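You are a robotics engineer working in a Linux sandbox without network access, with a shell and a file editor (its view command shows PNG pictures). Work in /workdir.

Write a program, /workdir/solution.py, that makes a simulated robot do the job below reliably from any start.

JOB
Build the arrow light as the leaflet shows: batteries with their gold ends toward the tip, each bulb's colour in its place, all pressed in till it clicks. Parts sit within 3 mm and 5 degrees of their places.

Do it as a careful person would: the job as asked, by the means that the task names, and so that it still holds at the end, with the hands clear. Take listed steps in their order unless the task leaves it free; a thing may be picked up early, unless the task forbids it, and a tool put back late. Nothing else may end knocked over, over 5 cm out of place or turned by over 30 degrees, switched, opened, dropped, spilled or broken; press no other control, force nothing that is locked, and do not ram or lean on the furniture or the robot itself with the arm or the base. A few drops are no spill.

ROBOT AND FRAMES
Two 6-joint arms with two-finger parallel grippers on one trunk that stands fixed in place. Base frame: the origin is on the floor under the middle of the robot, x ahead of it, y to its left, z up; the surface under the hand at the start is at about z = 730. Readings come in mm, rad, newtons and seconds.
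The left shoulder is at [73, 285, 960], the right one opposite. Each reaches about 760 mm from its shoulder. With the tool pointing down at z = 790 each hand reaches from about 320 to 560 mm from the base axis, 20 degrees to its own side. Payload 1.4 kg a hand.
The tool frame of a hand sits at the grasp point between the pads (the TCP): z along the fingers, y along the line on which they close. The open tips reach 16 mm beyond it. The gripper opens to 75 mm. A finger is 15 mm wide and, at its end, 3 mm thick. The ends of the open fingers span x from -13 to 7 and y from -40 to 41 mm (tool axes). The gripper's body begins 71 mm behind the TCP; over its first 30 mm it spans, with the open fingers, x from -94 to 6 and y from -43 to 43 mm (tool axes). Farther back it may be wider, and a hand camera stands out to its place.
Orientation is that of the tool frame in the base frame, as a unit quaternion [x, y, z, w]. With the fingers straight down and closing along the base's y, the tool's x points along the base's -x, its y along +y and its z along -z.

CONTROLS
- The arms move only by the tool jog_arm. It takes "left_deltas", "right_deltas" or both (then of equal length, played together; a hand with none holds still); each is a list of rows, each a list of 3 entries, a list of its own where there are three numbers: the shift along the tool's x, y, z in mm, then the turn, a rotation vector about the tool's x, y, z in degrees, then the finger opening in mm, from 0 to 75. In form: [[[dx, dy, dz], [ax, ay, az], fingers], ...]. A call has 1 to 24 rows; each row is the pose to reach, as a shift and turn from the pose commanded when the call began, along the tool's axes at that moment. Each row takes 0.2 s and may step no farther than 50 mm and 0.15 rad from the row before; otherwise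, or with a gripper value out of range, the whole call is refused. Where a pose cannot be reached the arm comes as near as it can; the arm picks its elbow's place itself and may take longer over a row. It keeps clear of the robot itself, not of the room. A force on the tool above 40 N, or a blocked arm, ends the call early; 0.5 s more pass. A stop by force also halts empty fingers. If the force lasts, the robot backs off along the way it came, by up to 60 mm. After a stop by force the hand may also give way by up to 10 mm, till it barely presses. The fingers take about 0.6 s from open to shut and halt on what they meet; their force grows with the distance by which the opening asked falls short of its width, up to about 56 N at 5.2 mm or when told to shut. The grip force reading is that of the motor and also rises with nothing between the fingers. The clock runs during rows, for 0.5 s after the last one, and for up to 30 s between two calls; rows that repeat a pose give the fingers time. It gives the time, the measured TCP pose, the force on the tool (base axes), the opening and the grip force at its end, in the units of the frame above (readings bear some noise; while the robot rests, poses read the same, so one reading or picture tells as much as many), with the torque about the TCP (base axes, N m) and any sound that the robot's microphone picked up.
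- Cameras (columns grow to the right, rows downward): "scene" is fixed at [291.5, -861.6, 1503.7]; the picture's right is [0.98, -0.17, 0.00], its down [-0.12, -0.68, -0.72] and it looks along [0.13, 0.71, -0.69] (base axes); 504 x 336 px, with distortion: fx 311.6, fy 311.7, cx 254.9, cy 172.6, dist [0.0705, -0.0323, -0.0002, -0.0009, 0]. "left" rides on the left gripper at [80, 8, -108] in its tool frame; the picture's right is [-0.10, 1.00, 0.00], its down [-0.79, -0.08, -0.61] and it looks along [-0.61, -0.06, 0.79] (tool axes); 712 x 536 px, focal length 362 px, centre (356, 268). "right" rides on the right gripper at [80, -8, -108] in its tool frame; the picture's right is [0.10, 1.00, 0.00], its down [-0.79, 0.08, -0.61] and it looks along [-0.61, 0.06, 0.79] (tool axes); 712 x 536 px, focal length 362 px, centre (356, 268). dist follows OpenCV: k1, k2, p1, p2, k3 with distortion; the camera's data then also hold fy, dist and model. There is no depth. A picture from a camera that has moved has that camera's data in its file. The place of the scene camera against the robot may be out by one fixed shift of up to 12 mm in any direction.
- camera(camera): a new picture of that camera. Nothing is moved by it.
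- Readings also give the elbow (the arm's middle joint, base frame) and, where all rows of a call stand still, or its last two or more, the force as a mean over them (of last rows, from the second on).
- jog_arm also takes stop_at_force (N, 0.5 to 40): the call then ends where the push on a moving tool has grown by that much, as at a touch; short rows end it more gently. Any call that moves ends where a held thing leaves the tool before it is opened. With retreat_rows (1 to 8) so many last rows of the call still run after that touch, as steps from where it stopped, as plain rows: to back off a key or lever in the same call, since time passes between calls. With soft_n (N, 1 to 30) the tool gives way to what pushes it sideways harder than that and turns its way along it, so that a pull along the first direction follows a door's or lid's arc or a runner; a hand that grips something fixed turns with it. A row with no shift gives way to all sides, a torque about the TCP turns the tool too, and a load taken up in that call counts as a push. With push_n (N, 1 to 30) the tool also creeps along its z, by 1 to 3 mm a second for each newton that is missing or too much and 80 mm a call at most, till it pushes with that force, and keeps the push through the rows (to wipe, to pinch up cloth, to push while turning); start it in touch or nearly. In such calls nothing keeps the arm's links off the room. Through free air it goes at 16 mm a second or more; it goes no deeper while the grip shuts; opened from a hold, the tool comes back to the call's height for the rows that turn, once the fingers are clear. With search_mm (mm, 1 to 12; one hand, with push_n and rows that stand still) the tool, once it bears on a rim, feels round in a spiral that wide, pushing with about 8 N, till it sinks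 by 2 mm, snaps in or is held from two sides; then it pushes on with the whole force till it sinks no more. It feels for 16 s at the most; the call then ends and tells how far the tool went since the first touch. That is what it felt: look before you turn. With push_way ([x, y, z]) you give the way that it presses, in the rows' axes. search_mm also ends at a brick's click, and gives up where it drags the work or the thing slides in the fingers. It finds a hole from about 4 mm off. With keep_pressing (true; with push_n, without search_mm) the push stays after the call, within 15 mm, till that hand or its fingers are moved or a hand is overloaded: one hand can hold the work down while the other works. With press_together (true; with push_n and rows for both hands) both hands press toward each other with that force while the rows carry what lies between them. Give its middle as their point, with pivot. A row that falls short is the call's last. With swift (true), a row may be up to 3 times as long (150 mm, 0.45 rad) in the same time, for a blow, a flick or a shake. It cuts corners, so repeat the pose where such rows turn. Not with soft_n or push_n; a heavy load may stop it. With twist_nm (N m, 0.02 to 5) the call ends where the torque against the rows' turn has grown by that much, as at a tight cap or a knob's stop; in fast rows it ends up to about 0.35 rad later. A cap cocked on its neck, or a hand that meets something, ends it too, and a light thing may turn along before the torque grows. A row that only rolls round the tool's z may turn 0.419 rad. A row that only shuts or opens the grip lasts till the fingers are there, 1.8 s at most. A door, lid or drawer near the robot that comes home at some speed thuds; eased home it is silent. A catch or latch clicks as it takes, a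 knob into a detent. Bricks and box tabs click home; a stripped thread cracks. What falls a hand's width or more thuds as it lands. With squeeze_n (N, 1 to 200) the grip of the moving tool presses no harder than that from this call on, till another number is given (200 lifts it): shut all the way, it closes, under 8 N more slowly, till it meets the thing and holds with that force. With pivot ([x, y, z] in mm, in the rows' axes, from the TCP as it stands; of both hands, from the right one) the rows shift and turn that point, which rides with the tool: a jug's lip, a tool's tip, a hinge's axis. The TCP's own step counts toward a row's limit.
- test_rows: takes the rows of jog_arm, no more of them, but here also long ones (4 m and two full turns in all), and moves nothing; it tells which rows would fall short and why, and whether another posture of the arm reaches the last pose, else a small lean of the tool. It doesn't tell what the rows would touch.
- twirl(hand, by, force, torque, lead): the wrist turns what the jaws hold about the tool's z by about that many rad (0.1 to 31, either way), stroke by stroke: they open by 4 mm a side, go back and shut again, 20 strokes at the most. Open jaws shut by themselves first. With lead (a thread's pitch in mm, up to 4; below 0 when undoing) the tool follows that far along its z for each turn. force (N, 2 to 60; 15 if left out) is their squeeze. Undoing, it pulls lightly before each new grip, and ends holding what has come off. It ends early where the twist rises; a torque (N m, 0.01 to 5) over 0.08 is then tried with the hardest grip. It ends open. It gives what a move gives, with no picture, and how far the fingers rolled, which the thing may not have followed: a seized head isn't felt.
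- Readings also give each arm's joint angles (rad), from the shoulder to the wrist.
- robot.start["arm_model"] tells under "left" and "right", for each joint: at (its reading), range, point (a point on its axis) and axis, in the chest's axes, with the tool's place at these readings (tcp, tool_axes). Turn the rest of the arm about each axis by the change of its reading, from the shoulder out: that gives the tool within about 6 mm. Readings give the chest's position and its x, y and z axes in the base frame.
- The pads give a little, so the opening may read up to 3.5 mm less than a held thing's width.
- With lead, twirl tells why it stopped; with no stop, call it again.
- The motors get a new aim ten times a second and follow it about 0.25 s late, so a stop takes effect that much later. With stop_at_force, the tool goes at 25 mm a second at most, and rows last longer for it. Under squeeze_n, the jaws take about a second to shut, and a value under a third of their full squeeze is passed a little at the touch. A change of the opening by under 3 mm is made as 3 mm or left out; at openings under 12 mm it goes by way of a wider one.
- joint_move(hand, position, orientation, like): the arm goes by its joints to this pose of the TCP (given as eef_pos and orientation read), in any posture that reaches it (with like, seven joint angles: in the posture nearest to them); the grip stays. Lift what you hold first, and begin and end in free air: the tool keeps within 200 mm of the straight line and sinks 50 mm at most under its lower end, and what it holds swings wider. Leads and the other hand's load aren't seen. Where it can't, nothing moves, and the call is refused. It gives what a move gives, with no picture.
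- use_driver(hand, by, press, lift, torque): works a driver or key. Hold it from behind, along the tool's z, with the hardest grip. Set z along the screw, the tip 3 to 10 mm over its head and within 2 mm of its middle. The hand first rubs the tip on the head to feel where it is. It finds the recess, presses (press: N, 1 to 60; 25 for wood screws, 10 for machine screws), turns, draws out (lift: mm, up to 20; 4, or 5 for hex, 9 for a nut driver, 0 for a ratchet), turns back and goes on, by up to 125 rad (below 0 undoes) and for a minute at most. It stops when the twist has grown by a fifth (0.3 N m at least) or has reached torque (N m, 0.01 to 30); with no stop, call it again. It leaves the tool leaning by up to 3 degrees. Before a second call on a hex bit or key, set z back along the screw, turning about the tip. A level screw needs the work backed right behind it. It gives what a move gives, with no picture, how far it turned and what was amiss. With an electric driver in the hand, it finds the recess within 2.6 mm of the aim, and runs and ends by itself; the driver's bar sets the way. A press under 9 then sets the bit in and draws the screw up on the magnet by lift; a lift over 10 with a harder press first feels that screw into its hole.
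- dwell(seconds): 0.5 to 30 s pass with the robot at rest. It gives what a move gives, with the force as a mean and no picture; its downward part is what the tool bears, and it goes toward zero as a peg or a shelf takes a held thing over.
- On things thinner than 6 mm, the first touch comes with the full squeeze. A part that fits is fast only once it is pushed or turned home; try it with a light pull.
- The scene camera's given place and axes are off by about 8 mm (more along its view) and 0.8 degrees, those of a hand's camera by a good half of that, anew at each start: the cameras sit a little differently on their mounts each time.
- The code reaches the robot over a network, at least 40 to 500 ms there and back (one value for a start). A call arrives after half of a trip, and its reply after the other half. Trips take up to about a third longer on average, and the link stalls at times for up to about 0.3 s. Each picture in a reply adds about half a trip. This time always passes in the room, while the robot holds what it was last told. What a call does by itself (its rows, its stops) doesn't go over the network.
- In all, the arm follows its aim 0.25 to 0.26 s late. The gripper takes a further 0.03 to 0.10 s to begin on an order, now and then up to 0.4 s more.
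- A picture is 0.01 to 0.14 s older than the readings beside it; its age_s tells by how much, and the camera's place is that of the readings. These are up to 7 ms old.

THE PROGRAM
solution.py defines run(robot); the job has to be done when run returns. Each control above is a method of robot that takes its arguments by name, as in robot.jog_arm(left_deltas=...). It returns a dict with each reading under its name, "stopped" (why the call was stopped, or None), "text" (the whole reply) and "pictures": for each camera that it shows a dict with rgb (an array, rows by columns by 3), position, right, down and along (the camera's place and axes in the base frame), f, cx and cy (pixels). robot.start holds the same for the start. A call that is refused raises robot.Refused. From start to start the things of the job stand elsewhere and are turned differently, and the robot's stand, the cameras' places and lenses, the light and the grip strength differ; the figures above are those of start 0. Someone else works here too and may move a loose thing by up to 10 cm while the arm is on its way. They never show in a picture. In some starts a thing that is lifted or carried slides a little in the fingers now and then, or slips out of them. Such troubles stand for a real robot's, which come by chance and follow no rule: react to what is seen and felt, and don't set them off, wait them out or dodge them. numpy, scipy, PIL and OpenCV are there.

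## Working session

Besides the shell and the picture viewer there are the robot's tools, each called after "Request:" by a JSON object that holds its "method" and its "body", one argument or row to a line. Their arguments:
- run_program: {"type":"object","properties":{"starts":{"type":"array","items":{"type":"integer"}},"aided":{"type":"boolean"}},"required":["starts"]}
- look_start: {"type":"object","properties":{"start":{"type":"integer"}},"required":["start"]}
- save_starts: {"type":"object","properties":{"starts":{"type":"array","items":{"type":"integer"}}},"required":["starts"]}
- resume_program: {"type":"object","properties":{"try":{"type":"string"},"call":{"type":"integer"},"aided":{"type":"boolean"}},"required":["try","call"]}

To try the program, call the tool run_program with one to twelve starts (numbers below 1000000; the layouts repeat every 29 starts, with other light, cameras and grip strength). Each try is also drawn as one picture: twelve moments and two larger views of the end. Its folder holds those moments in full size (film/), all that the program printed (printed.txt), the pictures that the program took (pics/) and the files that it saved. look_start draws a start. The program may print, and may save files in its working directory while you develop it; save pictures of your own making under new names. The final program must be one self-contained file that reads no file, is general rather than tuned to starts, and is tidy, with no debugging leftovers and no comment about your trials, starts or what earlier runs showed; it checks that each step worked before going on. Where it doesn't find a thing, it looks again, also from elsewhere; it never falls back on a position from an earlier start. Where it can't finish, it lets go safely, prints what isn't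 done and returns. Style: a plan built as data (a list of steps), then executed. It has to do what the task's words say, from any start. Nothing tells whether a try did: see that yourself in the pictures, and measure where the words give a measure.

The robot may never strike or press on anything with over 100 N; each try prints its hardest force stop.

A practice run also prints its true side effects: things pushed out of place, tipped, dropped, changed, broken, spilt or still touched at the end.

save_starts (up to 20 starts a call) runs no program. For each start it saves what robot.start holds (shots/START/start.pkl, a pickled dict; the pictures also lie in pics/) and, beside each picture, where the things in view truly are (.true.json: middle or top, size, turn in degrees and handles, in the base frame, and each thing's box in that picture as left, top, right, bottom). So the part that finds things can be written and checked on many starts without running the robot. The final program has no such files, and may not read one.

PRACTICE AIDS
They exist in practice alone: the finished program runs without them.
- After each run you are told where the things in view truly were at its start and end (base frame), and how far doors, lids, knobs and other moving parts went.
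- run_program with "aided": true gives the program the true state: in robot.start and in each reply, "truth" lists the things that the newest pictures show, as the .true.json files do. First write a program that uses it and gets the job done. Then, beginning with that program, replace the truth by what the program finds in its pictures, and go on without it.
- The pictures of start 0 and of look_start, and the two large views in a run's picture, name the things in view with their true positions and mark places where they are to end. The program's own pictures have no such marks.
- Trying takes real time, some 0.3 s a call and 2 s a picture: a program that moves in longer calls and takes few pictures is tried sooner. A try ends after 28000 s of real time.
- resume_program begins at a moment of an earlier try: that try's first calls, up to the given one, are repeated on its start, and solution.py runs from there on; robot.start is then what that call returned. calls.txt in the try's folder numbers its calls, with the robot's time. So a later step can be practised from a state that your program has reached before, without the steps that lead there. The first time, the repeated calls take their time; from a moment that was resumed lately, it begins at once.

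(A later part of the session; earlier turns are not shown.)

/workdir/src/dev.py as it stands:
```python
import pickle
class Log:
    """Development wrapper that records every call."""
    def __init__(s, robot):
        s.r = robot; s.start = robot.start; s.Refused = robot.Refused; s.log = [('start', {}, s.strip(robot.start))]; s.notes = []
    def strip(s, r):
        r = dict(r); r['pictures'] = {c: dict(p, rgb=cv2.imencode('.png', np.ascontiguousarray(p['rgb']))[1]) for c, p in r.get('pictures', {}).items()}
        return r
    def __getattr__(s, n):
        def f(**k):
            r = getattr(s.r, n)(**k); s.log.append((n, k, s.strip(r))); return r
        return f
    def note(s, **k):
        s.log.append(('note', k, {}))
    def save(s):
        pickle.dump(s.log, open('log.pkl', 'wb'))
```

View /workdir/v/a.png

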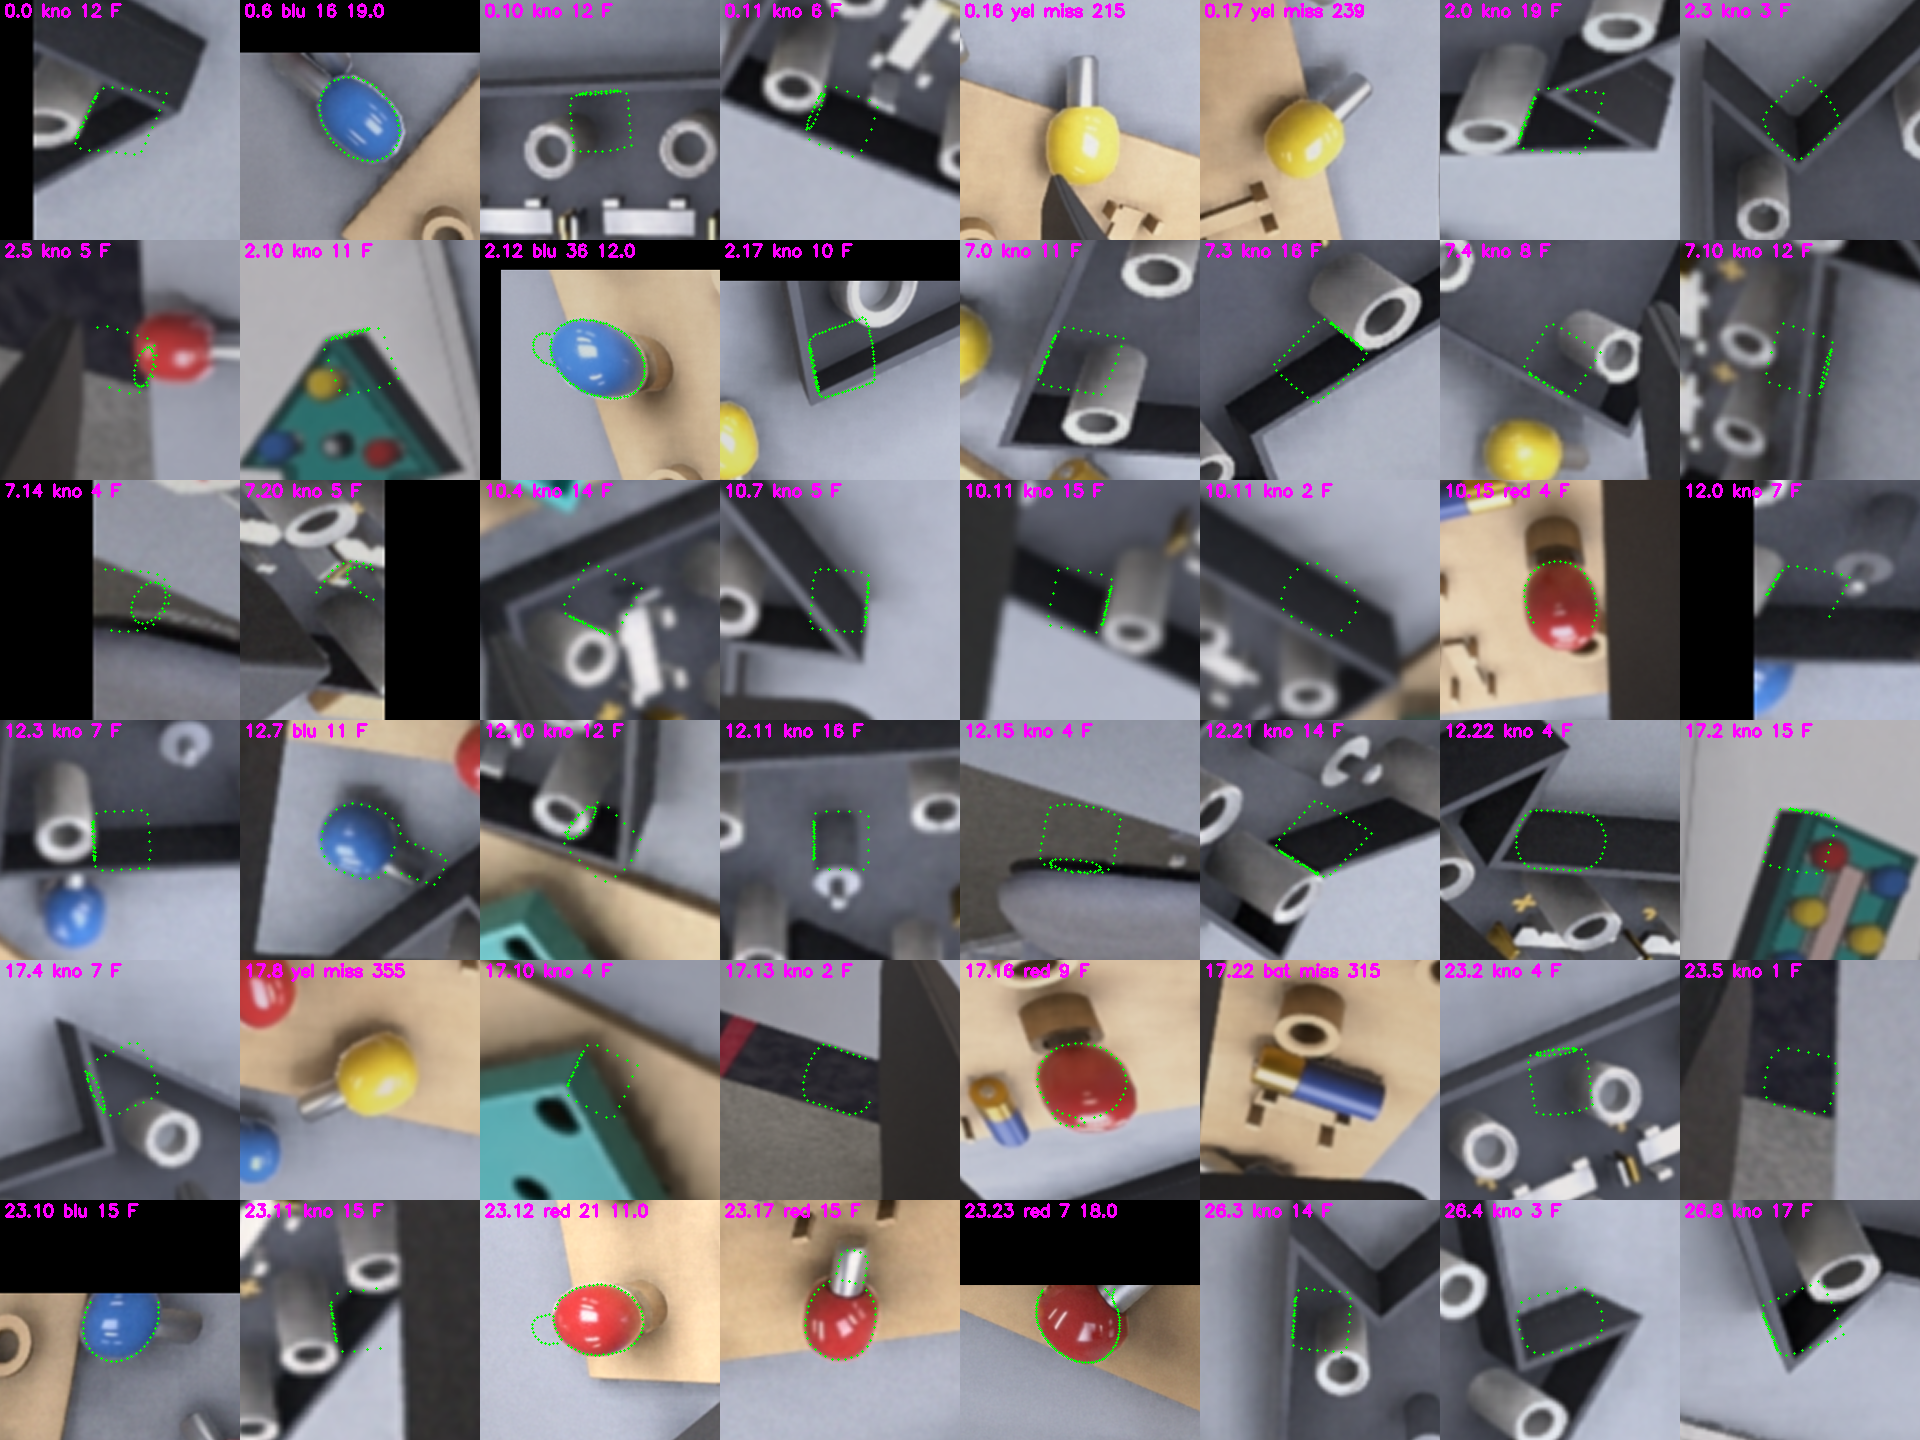

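```bash
cd /workdir; ls; cat b.sh; wc -l src/*.py; cat src/kin.py src/vis.py
```

```text
__pycache__
an1.py
an2.py
b.sh
ba0.py
ba1.py
ba2.py
bad.pkl
cal0.pkl
cal0.py
cal1.py
cal2.py
cal9.pkl
dv.py
exp1.py
exp2.py
exp3.py
exp4.py
exp5.py
fing0.py
fing1.py
fing2.py
mk.py
pics
runs
shots
sight.pkl
solution.py
src
start0
t0.py
t1.py
t2.py
t3.py
t4.py
t5.py
t6.py
truth.py
up.py
v
#!/bin/bash
cd /workdir; for f in kin vis shapes cal arm see parts plan job; do [ -f src/$f.py ] && { cat src/$f.py; echo; echo; }; done > solution.py
cat src/dev.py $1 >> solution.py; python3 -m py_compile solution.py
  179 src/arm.py
  128 src/cal.py
   16 src/dev.py
   55 src/kin.py
  163 src/parts.py
  148 src/see.py
  103 src/shapes.py
  289 src/vis.py
 1081 total
import copy
import itertools

import cv2
import numpy as np
from scipy.spatial.transform import Rotation as Rot

def rotm(v):
    return cv2.Rodrigues(np.asarray(v, float).reshape(3, 1))[0]
def rotv(R):
    return Rot.from_matrix(R).as_rotvec()
def pose(R=np.eye(3), p=(0, 0, 0)):
    T = np.eye(4); T[:3, :3] = R; T[:3, 3] = p
    return T
def inv(T):
    return pose(T[:3, :3].T, -T[:3, :3].T @ T[:3, 3])
def rx(d): return rotm([np.radians(d), 0, 0])
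def ry(d): return rotm([0, np.radians(d), 0])
def rz(d): return rotm([0, 0, np.radians(d)])
def down(yaw=0, lean=0, roll=0):
    return rz(yaw) @ ry(180 - lean) @ rx(roll)
SIDE = {'left': 1, 'right': -1}
LIM = np.array([[-2.583, 3.019], [-1.536, 2.059], [0.035, 3.054], [-1.536, 1.536], [0.035, 3.107], [-2.059, 2.059]])
def chain(hand):
    s = SIDE[hand]
    P = np.array([[60, 300 * s, 919], [80, 300 * s, 960], [80, 300 * s, 1224], [20, 300 * s, 1469], [20, 300 * s, 1543], [20, 300 * s, 1543.]])
    A = np.array([[0, 0, -s], [0, 1, 0], [0, 1, 0], [0, 1, 0], [-s, 0, 0], [0, 1, 0.]])
    T = pose(np.array([[1, 0, 0], [0, 0, -s], [0, s, 0.]]), [64, 300 * s - 166.3 * s, 1543])
    return P, A, T
def fk(hand, q, jac=False):
    P, A, T0 = chain(hand)
    T = np.eye(4); ps = []; axs = []
    for p, a, v in zip(P, A, q):
        ps.append(T[:3, :3] @ p + T[:3, 3]); axs.append(T[:3, :3] @ a)
        R = rotm(a * v); T = T @ pose(R, p - R @ p)
    T = T @ T0
    if jac:
        axs = np.array(axs)
        return T, np.vstack([np.cross(axs, T[:3, 3] - np.array(ps)).T, axs.T])
    return T
def ik(hand, T):
    s = SIDE[hand]; R = T[:3, :3]
    w = T[:3, 3] - R @ [44, 0, 166.3] - [60, 300 * s, 960]
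    az = np.arctan2(w[1], w[0]); Rl = rotm([0, 0, -az]) @ R
    z = Rl[:, 2]
    q5 = np.arccos(np.clip(-s * z[1], -1, 1)); pitch = np.arctan2(z[0], z[2]) % (2 * np.pi)
    r = np.hypot(w[0], w[1]) - 20 - 74 * np.sin(pitch); h = w[2] - 74 * np.cos(pitch)
    l1, l2 = 264., np.hypot(60, 245); d = np.hypot(r, h)
    c = (d * d - l1 * l1 - l2 * l2) / (2 * l1 * l2)
    e = np.arccos(np.clip(c, -1, 1))
    q2 = np.arctan2(r, h) - np.arctan2(l2 * np.sin(e), l1 + l2 * np.cos(e)); q3 = e + np.arctan2(60, 245)
    q = np.array([-s * az, q2, q3, pitch - q2 - q3, q5, 0])
    M = fk(hand, q)[:3, :3].T @ R
    q[5] = -s * np.arctan2(M[1, 0], M[0, 0])
    return q
# ---------------------------------------------------------------- pictures and outline fitting

def apply(T, X):
    return np.asarray(X, float) @ T[:3, :3].T + T[:3, 3]


def unit(v):
    v = np.asarray(v, float)
    return v / np.maximum(np.linalg.norm(v, axis=-1, keepdims=True), 1e-9)


def ring(r, z, n=32, at=(0, 0)):
    a = (np.arange(n) + .5) * 2 * np.pi / n
    return np.c_[at[0] + r * np.cos(a), at[1] + r * np.sin(a), np.full(n, float(z))]


def inset(poly, d):
    """The counter-clockwise polygon with every side moved inward by d."""
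    t = unit(np.roll(poly, -1, 0) - poly)
    n = np.c_[-t[:, 1], t[:, 0]]
    m = np.roll(n, 1, 0)
    return poly + d * (n + m) / (1 + (n * m).sum(1, keepdims=True))


def at_height(poly, z):
    return np.c_[poly, np.full(len(poly), float(z))]


class Shape:
    """Edge samples of a rigid thing, with the convex solids that may hide them.

    Each sample has a point, a tangent, a direction toward the side on which its colour channel is
    the higher one (zero where that depends on the light) and the channel's number."""

    def __init__(self):
        self.rows = np.zeros((0, 10))
        self.planes = np.zeros((0, 14, 4))

    def line(self, a, b, side, channel, step=5.):
        a, b = np.array(a, float), np.array(b, float)
        n = max(1, int(round(np.linalg.norm(b - a) / step)))
        P = a + (b - a) * ((np.arange(n) + .5) / n)[:, None]
        self.rows = np.vstack([self.rows, np.c_[P, np.tile(np.r_[unit(b - a), side, channel], (n, 1))]])

    def outline(self, poly, z, inward, channel, step=5.):
        P = at_height(poly, z)
        for a, b in zip(P, np.roll(P, -1, 0)):
            self.line(a, b, inward * np.cross([0, 0, 1], unit(b - a)), channel, step)

    def circle(self, at, r, z, inward, channel, n=16):
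        out = ring(1, 0, n)
        self.rows = np.vstack([self.rows, np.c_[ring(r, z, n, at), np.cross([0, 0, 1], out), -inward * out, np.full(n, channel)]])

    def prism(self, poly, z0, z1):
        t = unit(np.roll(poly, -1, 0) - poly)
        n = np.c_[t[:, 1], -t[:, 0], np.zeros(len(t))]
        planes = np.vstack([np.c_[n, (n[:, :2] * poly).sum(1)], [0, 0, -1, -z0]] + [[0, 0, 1, z1]] * (13 - len(t)))
        self.planes = np.concatenate([self.planes, planes[None]])

    def post(self, at, r, z0, z1):
        self.prism(ring(r, 0, 12, at)[:, :2], z0, z1)

    def wall(self, poly, thick, z0, z1):
        inner = inset(poly, thick)
        for i in range(len(poly)):
            self.prism(np.array([poly[i - 1], poly[i], inner[i], inner[i - 1]]), z0, z1)

    def hidden(self, P, eye):
        """Which of the points are behind a solid, seen from eye (all in the thing's frame)."""
        if not len(self.planes) or not len(P):
            return np.zeros(len(P), bool)
        n, d = self.planes[..., :3], self.planes[..., 3] - .25
        rate = np.einsum('mkj,nj->nmk', n, P - eye)
        t = (d - n @ eye) / np.where(np.abs(rate) < 1e-9, 1e-9, rate)
        enter = np.where(rate <= -1e-9, t, -np.inf).max(2)
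        leave = np.where(rate > -1e-9, t, np.inf).min(2)
        return ((enter < leave) & (enter < 1) & (leave > 0)).any(1)

    def samples(self, view, T):
        """Visible samples as (points, normals in the picture, signed flags, channels); T: thing to camera."""
        P, t, side, channel = self.rows[:, :3], self.rows[:, 3:6], self.rows[:, 6:9], self.rows[:, 9].astype(int)
        px = view.pixels(apply(T, P))
        along = view.pixels(apply(T, P + .5 * t)) - px
        normal = unit(np.c_[-along[:, 1], along[:, 0]])
        sign = ((view.pixels(apply(T, P + .5 * side)) - px) * normal).sum(1)
        normal[sign < 0] *= -1
        ok = view.free(px) & (apply(T, P)[:, 2] > 40) & (np.linalg.norm(along, axis=1) > .1)
        ok[ok] = ~self.hidden(P[ok], inv(T)[:3, 3])
        return P[ok], normal[ok], np.abs(sign[ok]) > 1e-6, channel[ok]


class Slab:
    """The silhouette of an upright slab with that outline."""

    def __init__(self, outline, height):
        self.outline, self.height = outline, height

    def samples(self, view, T):
        shape, eye = Shape(), inv(T)[:3, 3]
        shape.wall(self.outline, 3, 0, self.height)
        for a, b in zip(self.outline, np.roll(self.outline, -1, 0)):
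            inward = np.cross([0, 0, 1], unit([*(b - a), 0]))
            z = self.height * ((eye[:2] - a) @ inward[:2] > 0)
            shape.line((*a, z), (*b, z), inward, GREY, 8.)
        return shape.samples(view, T)


GREY, TEAL, RED, YELLOW, BLUE, ANY = range(6)
TABLE_COLOUR = np.array([163., 167, 181])
COLOURS = {  # ranges of hue, saturation and value
    'red': (340, 375, .5, 1, 40, 999), 'yellow': (43, 68, .5, 1, 50, 999), 'blue': (195, 222, .45, 1, 40, 999),
    'navy': (222, 250, .4, 1, 25, 999), 'gold': (25, 48, .64, 1, 40, 999), 'teal': (150, 197, .2, 1, 25, 999),
    'pink': (335, 375, .2, 1, 60, 999), 'wood': (20, 48, .13, .6, 90, 999), 'dark': (0, 360, 0, .5, 0, 85), 'dim': (0, 360, 0, .5, 0, 122),
    'white': (0, 360, 0, .06, 140, 999)}


class View:
    """One picture, balanced so that the table has its usual colour."""

    def __init__(self, picture, white):
        self.f, self.centre = picture['f'], np.array([picture['cx'], picture['cy']]) - .5
        self.mask = np.ones(picture['rgb'].shape[:2], bool)
        self.im = cv2.GaussianBlur(picture['rgb'].astype(np.float32), (0, 0), .7) * np.float32(TABLE_COLOUR / white)
        self.camera, self.tool, self.classes = np.eye(4), np.eye(4), None

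    def colour(self, name):
        """Where the picture shows that colour."""
        if self.classes is None:
            h, s, v = cv2.cvtColor(self.im, cv2.COLOR_RGB2HSV).transpose(2, 0, 1)
            self.classes = {name: ((h - h0) % 360 <= h1 - h0) & (s >= s0) & (s <= s1) & (v >= v0) & (v <= v1)
                            for name, (h0, h1, s0, s1, v0, v1) in COLOURS.items()}
        return self.classes[name] & self.mask

    def sees(self, X):
        """The pixels of points of the base frame."""
        return self.pixels(apply(inv(self.camera), X))

    def on_level(self, px, z):
        """Where the pixels' rays meet the level z."""
        way = self.rays(px) @ self.camera[:3, :3].T
        return self.camera[:3, 3] + way * (z - self.camera[2, 3]) / np.minimum(way[..., 2:], -1e-3)

    def pixels(self, X):
        return X[..., :2] / np.maximum(X[..., 2:], 1.) * self.f + self.centre

    def rays(self, px):
        px = np.asarray(px, float)
        return np.concatenate([(px - self.centre) / self.f, np.ones(px.shape[:-1] + (1,))], -1)

    def free(self, px):
        h, w = self.mask.shape
        i = np.round(np.clip(px, -1, 9999)).astype(int)
        ok = (i[:, 0] > 3) & (i[:, 1] > 3) & (i[:, 0] < w - 4) & (i[:, 1] < h - 4)
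        ok[ok] = self.mask[i[ok, 1], i[ok, 0]]
        return ok

    def edges(self, px, normal, signed, channel, reach):
        """Offsets (pixels along the normals) and strengths of the best edges near px."""
        s = np.arange(-reach - 1, reach + 1.01, .5)
        tangent = np.c_[-normal[:, 1], normal[:, 0]]
        strip = 0
        for k in (-1., 0., 1.):
            at = ((px + k * tangent)[:, None] + s[None, :, None] * normal[:, None]).astype(np.float32)
            strip = strip + cv2.remap(self.im, at[..., 0], at[..., 1], cv2.INTER_LINEAR, borderMode=cv2.BORDER_REPLICATE) / 3
        slope = strip[:, 2:] - strip[:, :-2]
        mix = np.array([[.33, .34, .33], [-1, .7, .3], [1, -.6, -.4], [.4, .6, -1], [-.8, -.2, 1], [0, 0, 0]])
        g = np.einsum('nsc,nc->ns', slope, mix[channel])
        g = np.where(signed[:, None], g, np.abs(g))
        g = np.where((channel == ANY)[:, None], np.linalg.norm(slope, axis=2) / 1.5, g)
        mid, s = g[:, 1:-1], s[2:-2]
        peak = (mid >= g[:, :-2]) & (mid > g[:, 2:]) & (mid > 2.5)
        score = np.where(peak, np.minimum(np.abs(mid), 40) ** .5 * np.exp(-.5 * (s / (.8 * reach)) ** 2), 0)
        k, i = score.argmax(1), np.arange(len(px))
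        a, b, c = g[i, k], g[i, k + 1], g[i, k + 2]
        return s[k] + .25 * (a - c) / np.minimum(a - 2 * b + c, -1e-6), np.where(score[i, k] > 0, b, 0)


def nudge(T, x):
    """T after a small turn x[:3] and shift x[3:] in its own frame."""
    return T @ pose(rotm(x[:3]), x[3:])


def gap(T, U):
    """The small turn and shift in T's frame that lead from T to U."""
    D = inv(T) @ U
    return np.r_[rotv(D[:3, :3]), D[:3, 3]]


def edge_equations(view, shape, T, reach):
    """Normal equations for nudging T (thing to camera) onto the picture's edges, and each sample's hit."""
    P, normal, signed, channel = shape.samples(view, T)
    if len(P) < 4:
        return np.zeros((6, 6)), np.zeros(6), np.zeros(0, bool)
    X = apply(T, P)
    off, strength = view.edges(view.pixels(X), normal, signed, channel, reach)
    grad = np.c_[normal, -(normal * X[:, :2]).sum(1) / X[:, 2]] * (view.f / X[:, 2:]) @ T[:3, :3]
    J = np.c_[np.cross(P, grad), grad]
    w = np.minimum(strength / 12, 1) / (1 + (off / (.3 * reach)) ** 2) ** 2
    return (J.T * w) @ J, (J.T * w) @ off, (strength > 0) & (np.abs(off) < 1.2)


def fit(sights, shape, T, doubt, reaches=(8, 8, 5, 5, 3, 3, 2, 2)):
    """Fits a thing's pose to the edges in sights, a list of (view, pose of its camera).

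    doubt is the inverse covariance of the first guess T. Gives the pose, the share and the number of
    samples that lie on edges, and what the pictures alone say as an inverse covariance."""
    first = T
    for reach in reaches:
        parts = [edge_equations(view, shape, inv(C) @ T, reach) for view, C in sights]
        H, g = sum(p[0] for p in parts), sum(p[1] for p in parts)
        T = nudge(T, np.linalg.solve(H + doubt, 1.3 * g + doubt @ gap(T, first)))
    hits = np.concatenate([p[2] for p in parts])
    return T, hits.mean() if len(hits) else 0., int(hits.sum()), H


def spread(turn, shift):
    """Inverse covariance from the spreads of the turn (degrees) and of the shift (mm)."""
    return np.diag(np.r_[np.radians(turn) * np.ones(3), shift * np.ones(3)] ** -2.)


def lathe(profile, n=32):
    return np.vstack([ring(r, z, n) for r, z in profile])


class Body:
    """A thing that is seen by its silhouette: one or two convex parts as (points, channel, sign).

    sign tells whether the channel is higher (1) or lower (-1) inside; the second part lies below
    the level z = split and the first above it."""

    def __init__(self, parts, split=0., edges=None):
        self.parts, self.split, self.edges = parts, split, edges

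    def hulls(self, view, T):
        out = []
        for P, _, _ in self.parts:
            px = view.pixels(apply(T, P))
            order = cv2.convexHull(px.astype(np.float32), returnPoints=False)[:, 0]
            out.append((P[order], px[order]))
        return out

    def samples(self, view, T):
        hulls, out = self.hulls(view, T), []
        front = int(inv(T)[2, 3] < self.split)
        for k, ((P, px), (_, channel, sign)) in enumerate(zip(hulls, self.parts)):
            step = np.roll(px, -1, 0) - px
            lengths = np.maximum(np.linalg.norm(step, axis=1), 1e-9)
            ends = np.cumsum(lengths)
            s = np.linspace(0, ends[-1], int(np.clip(ends[-1] / 3, 12, 120)), endpoint=False)
            i = np.minimum(np.searchsorted(ends, s), len(P) - 1)
            Q = P[i] + (1 - (ends[i] - s) / lengths[i])[:, None] * (np.roll(P, -1, 0)[i] - P[i])
            at, inward = view.pixels(apply(T, Q)), unit(np.c_[-step[i, 1], step[i, 0]])
            ok, channels, signs = view.free(at), np.full(len(Q), channel), np.full(len(Q), sign)
            if len(hulls) > 1:
                depth = depth_inside(hulls[1 - k][1], at)
                over = (depth > 1.5) & (k == front)
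                ok &= over | (depth < -1.5)
                channels[over], signs[over] = (channel, sign) if k == 0 else (self.parts[0][1], -self.parts[0][2])
            out.append((Q[ok], (inward * np.where(signs < 0, -1, 1)[:, None])[ok], signs[ok] != 0, channels[ok]))
        if self.edges is not None:
            out.append(self.edges.samples(view, T))
        return tuple(np.concatenate(column) for column in zip(*out))

    def patch(self, view, T):
        """Where the picture should show each part."""
        image = np.zeros(view.mask.shape, np.uint8)
        layers = list(enumerate(self.hulls(view, T), 1))
        for k, (_, px) in layers[::1 if inv(T)[2, 3] < self.split else -1]:
            cv2.fillConvexPoly(image, np.round(np.clip(px, -2000, 2000) * 8).astype(np.int32), k, shift=3)
        return image


def evidence(sights, shape, T, reach=2):
    """For each visible edge sample, how well an edge in the picture bears it out (0 to 1), and its point."""
    found = []
    for view, C in sights:
        P, normal, signed, channel = shape.samples(view, inv(C) @ T)
        if len(P):
            off, strength = view.edges(view.pixels(apply(inv(C) @ T, P)), normal, signed, channel, reach)
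            found.append(np.c_[np.minimum(strength / 14, 1) * np.exp(-(off / reach) ** 2), P])
    found = np.vstack(found) if found else np.zeros((0, 4))
    return found[:, 0], found[:, 1:]


def depth_inside(hull, px):
    """How far the pixels are inside a convex polygon (below zero outside)."""
    step = unit(np.roll(hull, -1, 0) - hull)
    inward = np.c_[-step[:, 1], step[:, 0]]
    return (px @ inward.T - (hull * inward).sum(1)).min(1)
```

```bash
cd /workdir; cat src/shapes.py src/cal.py
```

```text
# ---------------------------------------------------------------- the kit (mm; x toward the arrow's tip)

ARROW = np.array([[-142.5, -55], [27.5, -55], [27.5, -100], [142.5, 0], [27.5, 100], [27.5, 55], [-142.5, 55]])
SOCKETS = [(u, v) for u in (-114.5, -64.5, -14.5) for v in (33, -33)] + [(49.5, 52), (49.5, -52), (105.5, 0)]
CRADLES = [(-93.5, 0), (-35.5, 0)]
SHAFT = (52.5, 0)
PEGS = [(-99.5, 0), (-29.5, 0)]
HOLDERS = [(-110 + 55 * i, -80) for i in range(5)] + [(-82.5 + 55 * i, -28) for i in range(4)]
CASE_RIM, SOCKET_TOP, FACE_PLATE, FACE_RIM, BOARD_TOP = 33., 41., 4., 18., 9.


def oblong(at, half_x, half_y):
    return np.array(at) + np.array([[-1, -1], [1, -1], [1, 1], [-1, 1]]) * [half_x, half_y]


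def add_sockets(shape):
    for at in SOCKETS:
        shape.circle(at, 6., SOCKET_TOP - .55, -1, GREY)
        shape.circle(at, 9.55, SOCKET_TOP, 1, GREY)
        shape.post(at, 9.5, 0, SOCKET_TOP - .6)


def add_face(shape, z):
    shape.wall(ARROW, 3, z, z + FACE_RIM)
    shape.prism(ARROW[[0, 1, 5, 6]], z, z + FACE_PLATE)
    shape.prism(ARROW[2:5], z, z + FACE_PLATE)
    shape.outline(ARROW, z + FACE_RIM, 1, TEAL)
    shape.outline(inset(ARROW, 3), z + FACE_RIM, -1, GREY)
    shape.outline(ARROW, z, 1, TEAL)


def case_shape():
    shape = Shape()
    shape.wall(ARROW, 3, 0, CASE_RIM)
    shape.outline(ARROW, CASE_RIM, 0, GREY)
    shape.outline(inset(ARROW, 3), CASE_RIM, -1, GREY)
    shape.outline(ARROW, 0, -1, GREY)
    add_sockets(shape)
    shape.circle(SHAFT, 8, 37.3, 1, GREY)
    shape.post(SHAFT, 8, 0, 37)
    return shape


def face_shape():
    shape = Shape()
    add_face(shape, 0)
    for at in SOCKETS:
        shape.circle(at, 10.1, FACE_PLATE, -1, TEAL)
    shape.circle(SHAFT, 8.55, FACE_PLATE, -1, TEAL)
    return shape


def closed_shape():
    shape = Shape()
    add_face(shape, CASE_RIM)
    shape.wall(ARROW, 3, 0, CASE_RIM)
    shape.outline(ARROW, 0, -1, GREY)
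    add_sockets(shape)
    return shape


def board_shape():
    shape = Shape()
    shape.outline(oblong((0, 0), 145, 110), BOARD_TOP, 1, YELLOW, 7.)
    for at in HOLDERS:
        shape.circle(at, 6.3, 23.6, -1, GREY)
        shape.circle(at, 10.9, 23.6, 0, GREY)
        shape.post(at, 10.9, 0, 23.4)
    return shape


GLOBE = [(5.6, -14), (8.1, -12.9), (10.3, -11), (12, -7.4), (12.75, -4), (12.85, 0), (12.65, 4), (11.8, 7.4),
         (10.1, 10.2), (7.9, 12.3), (5, 13.7), (.5, 14.5)]
STEM = [(4.4, -32.5), (5.6, -31.3), (5.6, -14)]
BATTERY = [(7, -25), (7, 24)]
KNOB = [(10.9, -10), (10.9, 7), (10, 9.6)]
LETTERS = [(-34.5, -7.5, -34.5, 7.5, 1.6), (-21.9, -7.5, -18, 3, 1.55), (-10.4, -7.5, -14.2, 3, 1.55), (-5.05, -7.5, -5.05, 7.5, 1.6),
           (5.6, -7.5, 1.9, -1.8, 1.55), (9, 6.55, 21, 6.55, 1.25), (15.1, -7.5, 15.1, 5, 1.6), (29.4, -7.5, 29.4, -1.5, 1.6),
           (27.7, 2, 24.3, 7.3, 1.5), (31.1, 2, 34.5, 7.3, 1.5), (-32.5, 6.55, -27.5, 6.55, 1.25), (-3, 6.55, 2, 6.55, 1.25)]


def plaque_shape():
    shape = Shape()
    for s in (-1, 1):
        shape.line((-47, 14 * s, 7), (47, 14 * s, 7), (0, 0, 0), ANY, 4.)
        shape.line((52 * s, -9, 7), (52 * s, 9, 7), (0, 0, 0), ANY, 2.)
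        for x0, y0, x1, y1, half in LETTERS:
            side = s * np.cross([0, 0, 1], unit([x1 - x0, y1 - y0, 0]))
            shape.line((x0, y0, 7) - half * side, (x1, y1, 7) - half * side, side, RED, 2.)
    return shape


def knob_shape():
    top = Shape()
    top.circle((0, 0), 7.5, 10, 0, GREY, 24)
    top.post((0, 0), 10, -10, 9.9)
    return Body([(lathe(KNOB), GREY, -1)], edges=top)


COLOUR_CHANNEL = {'red': RED, 'yellow': YELLOW, 'blue': BLUE}
SHAPES = {'battery': Body([(lathe([(7, 10), BATTERY[1]]), YELLOW, 1), (lathe([BATTERY[0], (7, 10)]), BLUE, 1)], 10),
          'plaque': plaque_shape(), 'knob': knob_shape(),
          **{kind: Body([(lathe(GLOBE), channel, 1), (lathe(STEM), ANY, 0)], -14) for kind, channel in COLOUR_CHANNEL.items()}}
# ---------------------------------------------------------------- self-calibration

TABLE = 730.
MOUNT = {'left': pose(rotm(np.radians([-28.45, -31.35, 91.75])), [79.4, 7.9, -108.2]),
         'right': pose(rotm(np.radians([-30.56, -27.71, 81.07])), [79.7, -7.9, -106.8])}
FINGER_BACK = [(6.3, 15.5), (-4.5, 15.5), (-9.9, 10), (-14.3, 5), (-18.3, 0), (-23.5, -8), (-28.5, -18), (-31.8, -28), (-36, -40)]
FINGER_THICK = [(2.85, 14), (4.4, 5), (6.1, -5), (7.5, -12), (10.6, -20), (13.9, -28), (17.5, -36)]


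def finger_shape(opening):
    shape = Shape()
    for s in (-1, 1):
        y = s * opening / 2
        for a, b in zip(FINGER_BACK[:6], FINGER_BACK[1:]):
            shape.line((a[0], y, a[1]), (b[0], y, b[1]), (0, -s, 0), GREY, 1.5)
        for a, b in zip(FINGER_THICK[:5], FINGER_THICK[1:]):
            shape.line((6.3, y + s * a[0], a[1]), (6.3, y + s * b[0], b[1]), (0, s, 0), GREY, 1.5)
        shape.line((6.3, y + s * .6, 15.1), (6.3, y + s * 2.2, 15.1), (0, 0, 1), GREY, .4)
    return shape


def finger_mask(view, mount, opening, margin):
    """True where the picture is free of the gripper."""
    mask = np.ones(view.mask.shape, np.uint8)
    polygons = [[(8, y, -60) for y in (-75, 75)] + [(8, y, -104) for y in (75, -75)]]
    for s in (-1, 1):
        y = s * opening / 2
        outer = [(6.3, y + s * t, z) for t, z in [(2.5, 15.5)] + FINGER_THICK + [(26, -50), (30, -62)]]
        polygons.append(outer + [(-45, y, -62)] + [(x, y, z) for x, z in FINGER_BACK[::-1]])
        polygons.append(outer + [(6.3, y, -62), (6.3, y, 15.5)])
    for polygon in polygons:
        cv2.fillPoly(mask, [np.round(view.pixels(apply(inv(mount), polygon))).astype(np.int32)], 0)
    mask[470:] = 0
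    return cv2.erode(mask, cv2.getStructuringElement(cv2.MORPH_ELLIPSE, (2 * margin + 1,) * 2)) > 0


class Calibration:
    """A Kalman filter over each arm's errors and the places of the large flat things.

    An arm has fixed joint offsets, a slack that renews itself as the arm travels, an error of its
    camera's mount and a shift of its base. A thing has a turn about the vertical and a place."""

    SLACK = np.radians([.2, .15, .2, .3, .25, .25])
    SIZE = 51

    def __init__(self):
        self.at = {'left': 0, 'right': 21, 'case': 42, 'face': 45, 'board': 48}
        arm = np.r_[np.radians([.7, .7, .7, 3., 1.5, 2.5]), self.SLACK, np.radians([.35] * 3), 3.5, 3.5, 6., 2.5, 2., 2.]
        self.x, self.P = np.zeros(self.SIZE), np.diag(np.r_[arm, arm, np.ones(9)] ** 2)
        self.lever = {hand: fk(hand, ik(hand, pose(down(), [400, 300 * s, 800])), True)[1][:3] for hand, s in SIDE.items()}
        self.height, self.last = {}, {}

    def errors(self, hand, x=None):
        return (self.x if x is None else x)[self.at[hand]:self.at[hand] + 21]

    def offset(self, hand, x=None):
        return self.errors(hand, x)[:6] + self.errors(hand, x)[6:12]

    def shift(self, hand, x=None):
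        """The readings are about right in place for a hand straight ahead, whatever the offsets."""
        return pose(np.eye(3), self.errors(hand, x)[18:] - self.lever[hand] @ self.errors(hand, x)[:6])

    def mount(self, hand, x=None):
        return nudge(MOUNT[hand], self.errors(hand, x)[12:18])

    def tool(self, hand, q, x=None):
        return self.shift(hand, x) @ fk(hand, q + self.offset(hand, x))

    def camera(self, hand, q, x=None):
        return self.tool(hand, q, x) @ self.mount(hand, x)

    def thing(self, name, x=None):
        x, i = self.x if x is None else x, self.at[name]
        return pose(rotm([0, 0, x[i]]), [x[i + 1], x[i + 2], self.height[name]])

    def place(self, name, T, turn=10., shift=30.):
        """Starts a thing's estimate anew."""
        s = slice(self.at[name], self.at[name] + 3)
        self.height[name] = T[2, 3]
        self.x[s] = np.arctan2(T[1, 0], T[0, 0]), T[0, 3], T[1, 3]
        self.P[s], self.P[:, s] = 0, 0
        self.P[s, s] = np.diag([np.radians(turn), shift, shift]) ** 2

    def loosen(self, name, turn, shift):
        """Allows that the thing was nudged."""
        s = slice(self.at[name], self.at[name] + 3)
        self.P[s, s] += np.diag([np.radians(turn), shift, shift]) ** 2

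    def travel(self, hand, q):
        s = slice(self.at[hand] + 6, self.at[hand] + 12)
        keep = .95 * np.exp(-np.linalg.norm(q - self.last.get(hand, q)) / .7)
        self.last[hand] = q
        self.x[s] *= keep
        self.P[s] *= keep
        self.P[:, s] *= keep
        self.P[s, s] += np.diag(self.SLACK ** 2) * (1 - keep ** 2)

    def linear(self, model, hand, name, x):
        T, J = model(x), np.zeros((6, self.SIZE))
        used = list(range(self.at[hand], self.at[hand] + 21)) + (list(range(self.at[name], self.at[name] + 3)) if name else [])
        for i in used:
            J[:, i] = gap(T, model(x + 1e-5 * np.eye(self.SIZE)[i])) / 1e-5
        return T, J

    def learn(self, model, hand, name, seen, told, gate=np.inf):
        """Takes in that model(x) was seen as seen, with the inverse covariance told."""
        noise = np.linalg.inv(told + spread(30, 200)) * 4 + np.linalg.inv(spread(.03, .1))
        x = self.x
        for _ in range(3):
            T, J = self.linear(model, hand, name, x)
            miss = gap(T, seen) + J @ (x - self.x)
            S = J @ self.P @ J.T + noise
            gain = np.linalg.solve(S, J @ self.P).T
            x = self.x + gain @ miss
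        surprise = miss @ np.linalg.solve(S, miss)
        if surprise > gate:
            return False
        self.x, self.P = x, self.P - gain @ S @ gain.T
        self.P = (self.P + self.P.T) / 2
        return True

    def sighting(self, hand, q, name):
        return lambda x: inv(self.camera(hand, q, x)) @ self.thing(name, x)

    def doubt(self, hand, q, T, turn, shift):
        """The inverse covariance with which a camera expects a thing that lies flat somewhere near T."""
        J = self.linear(lambda x: inv(self.camera(hand, q, x)) @ T, hand, None, self.x)[1]
        return np.linalg.inv(J @ self.P @ J.T + np.linalg.inv(spread([.1, .1, turn], [shift, shift, .3])))
```

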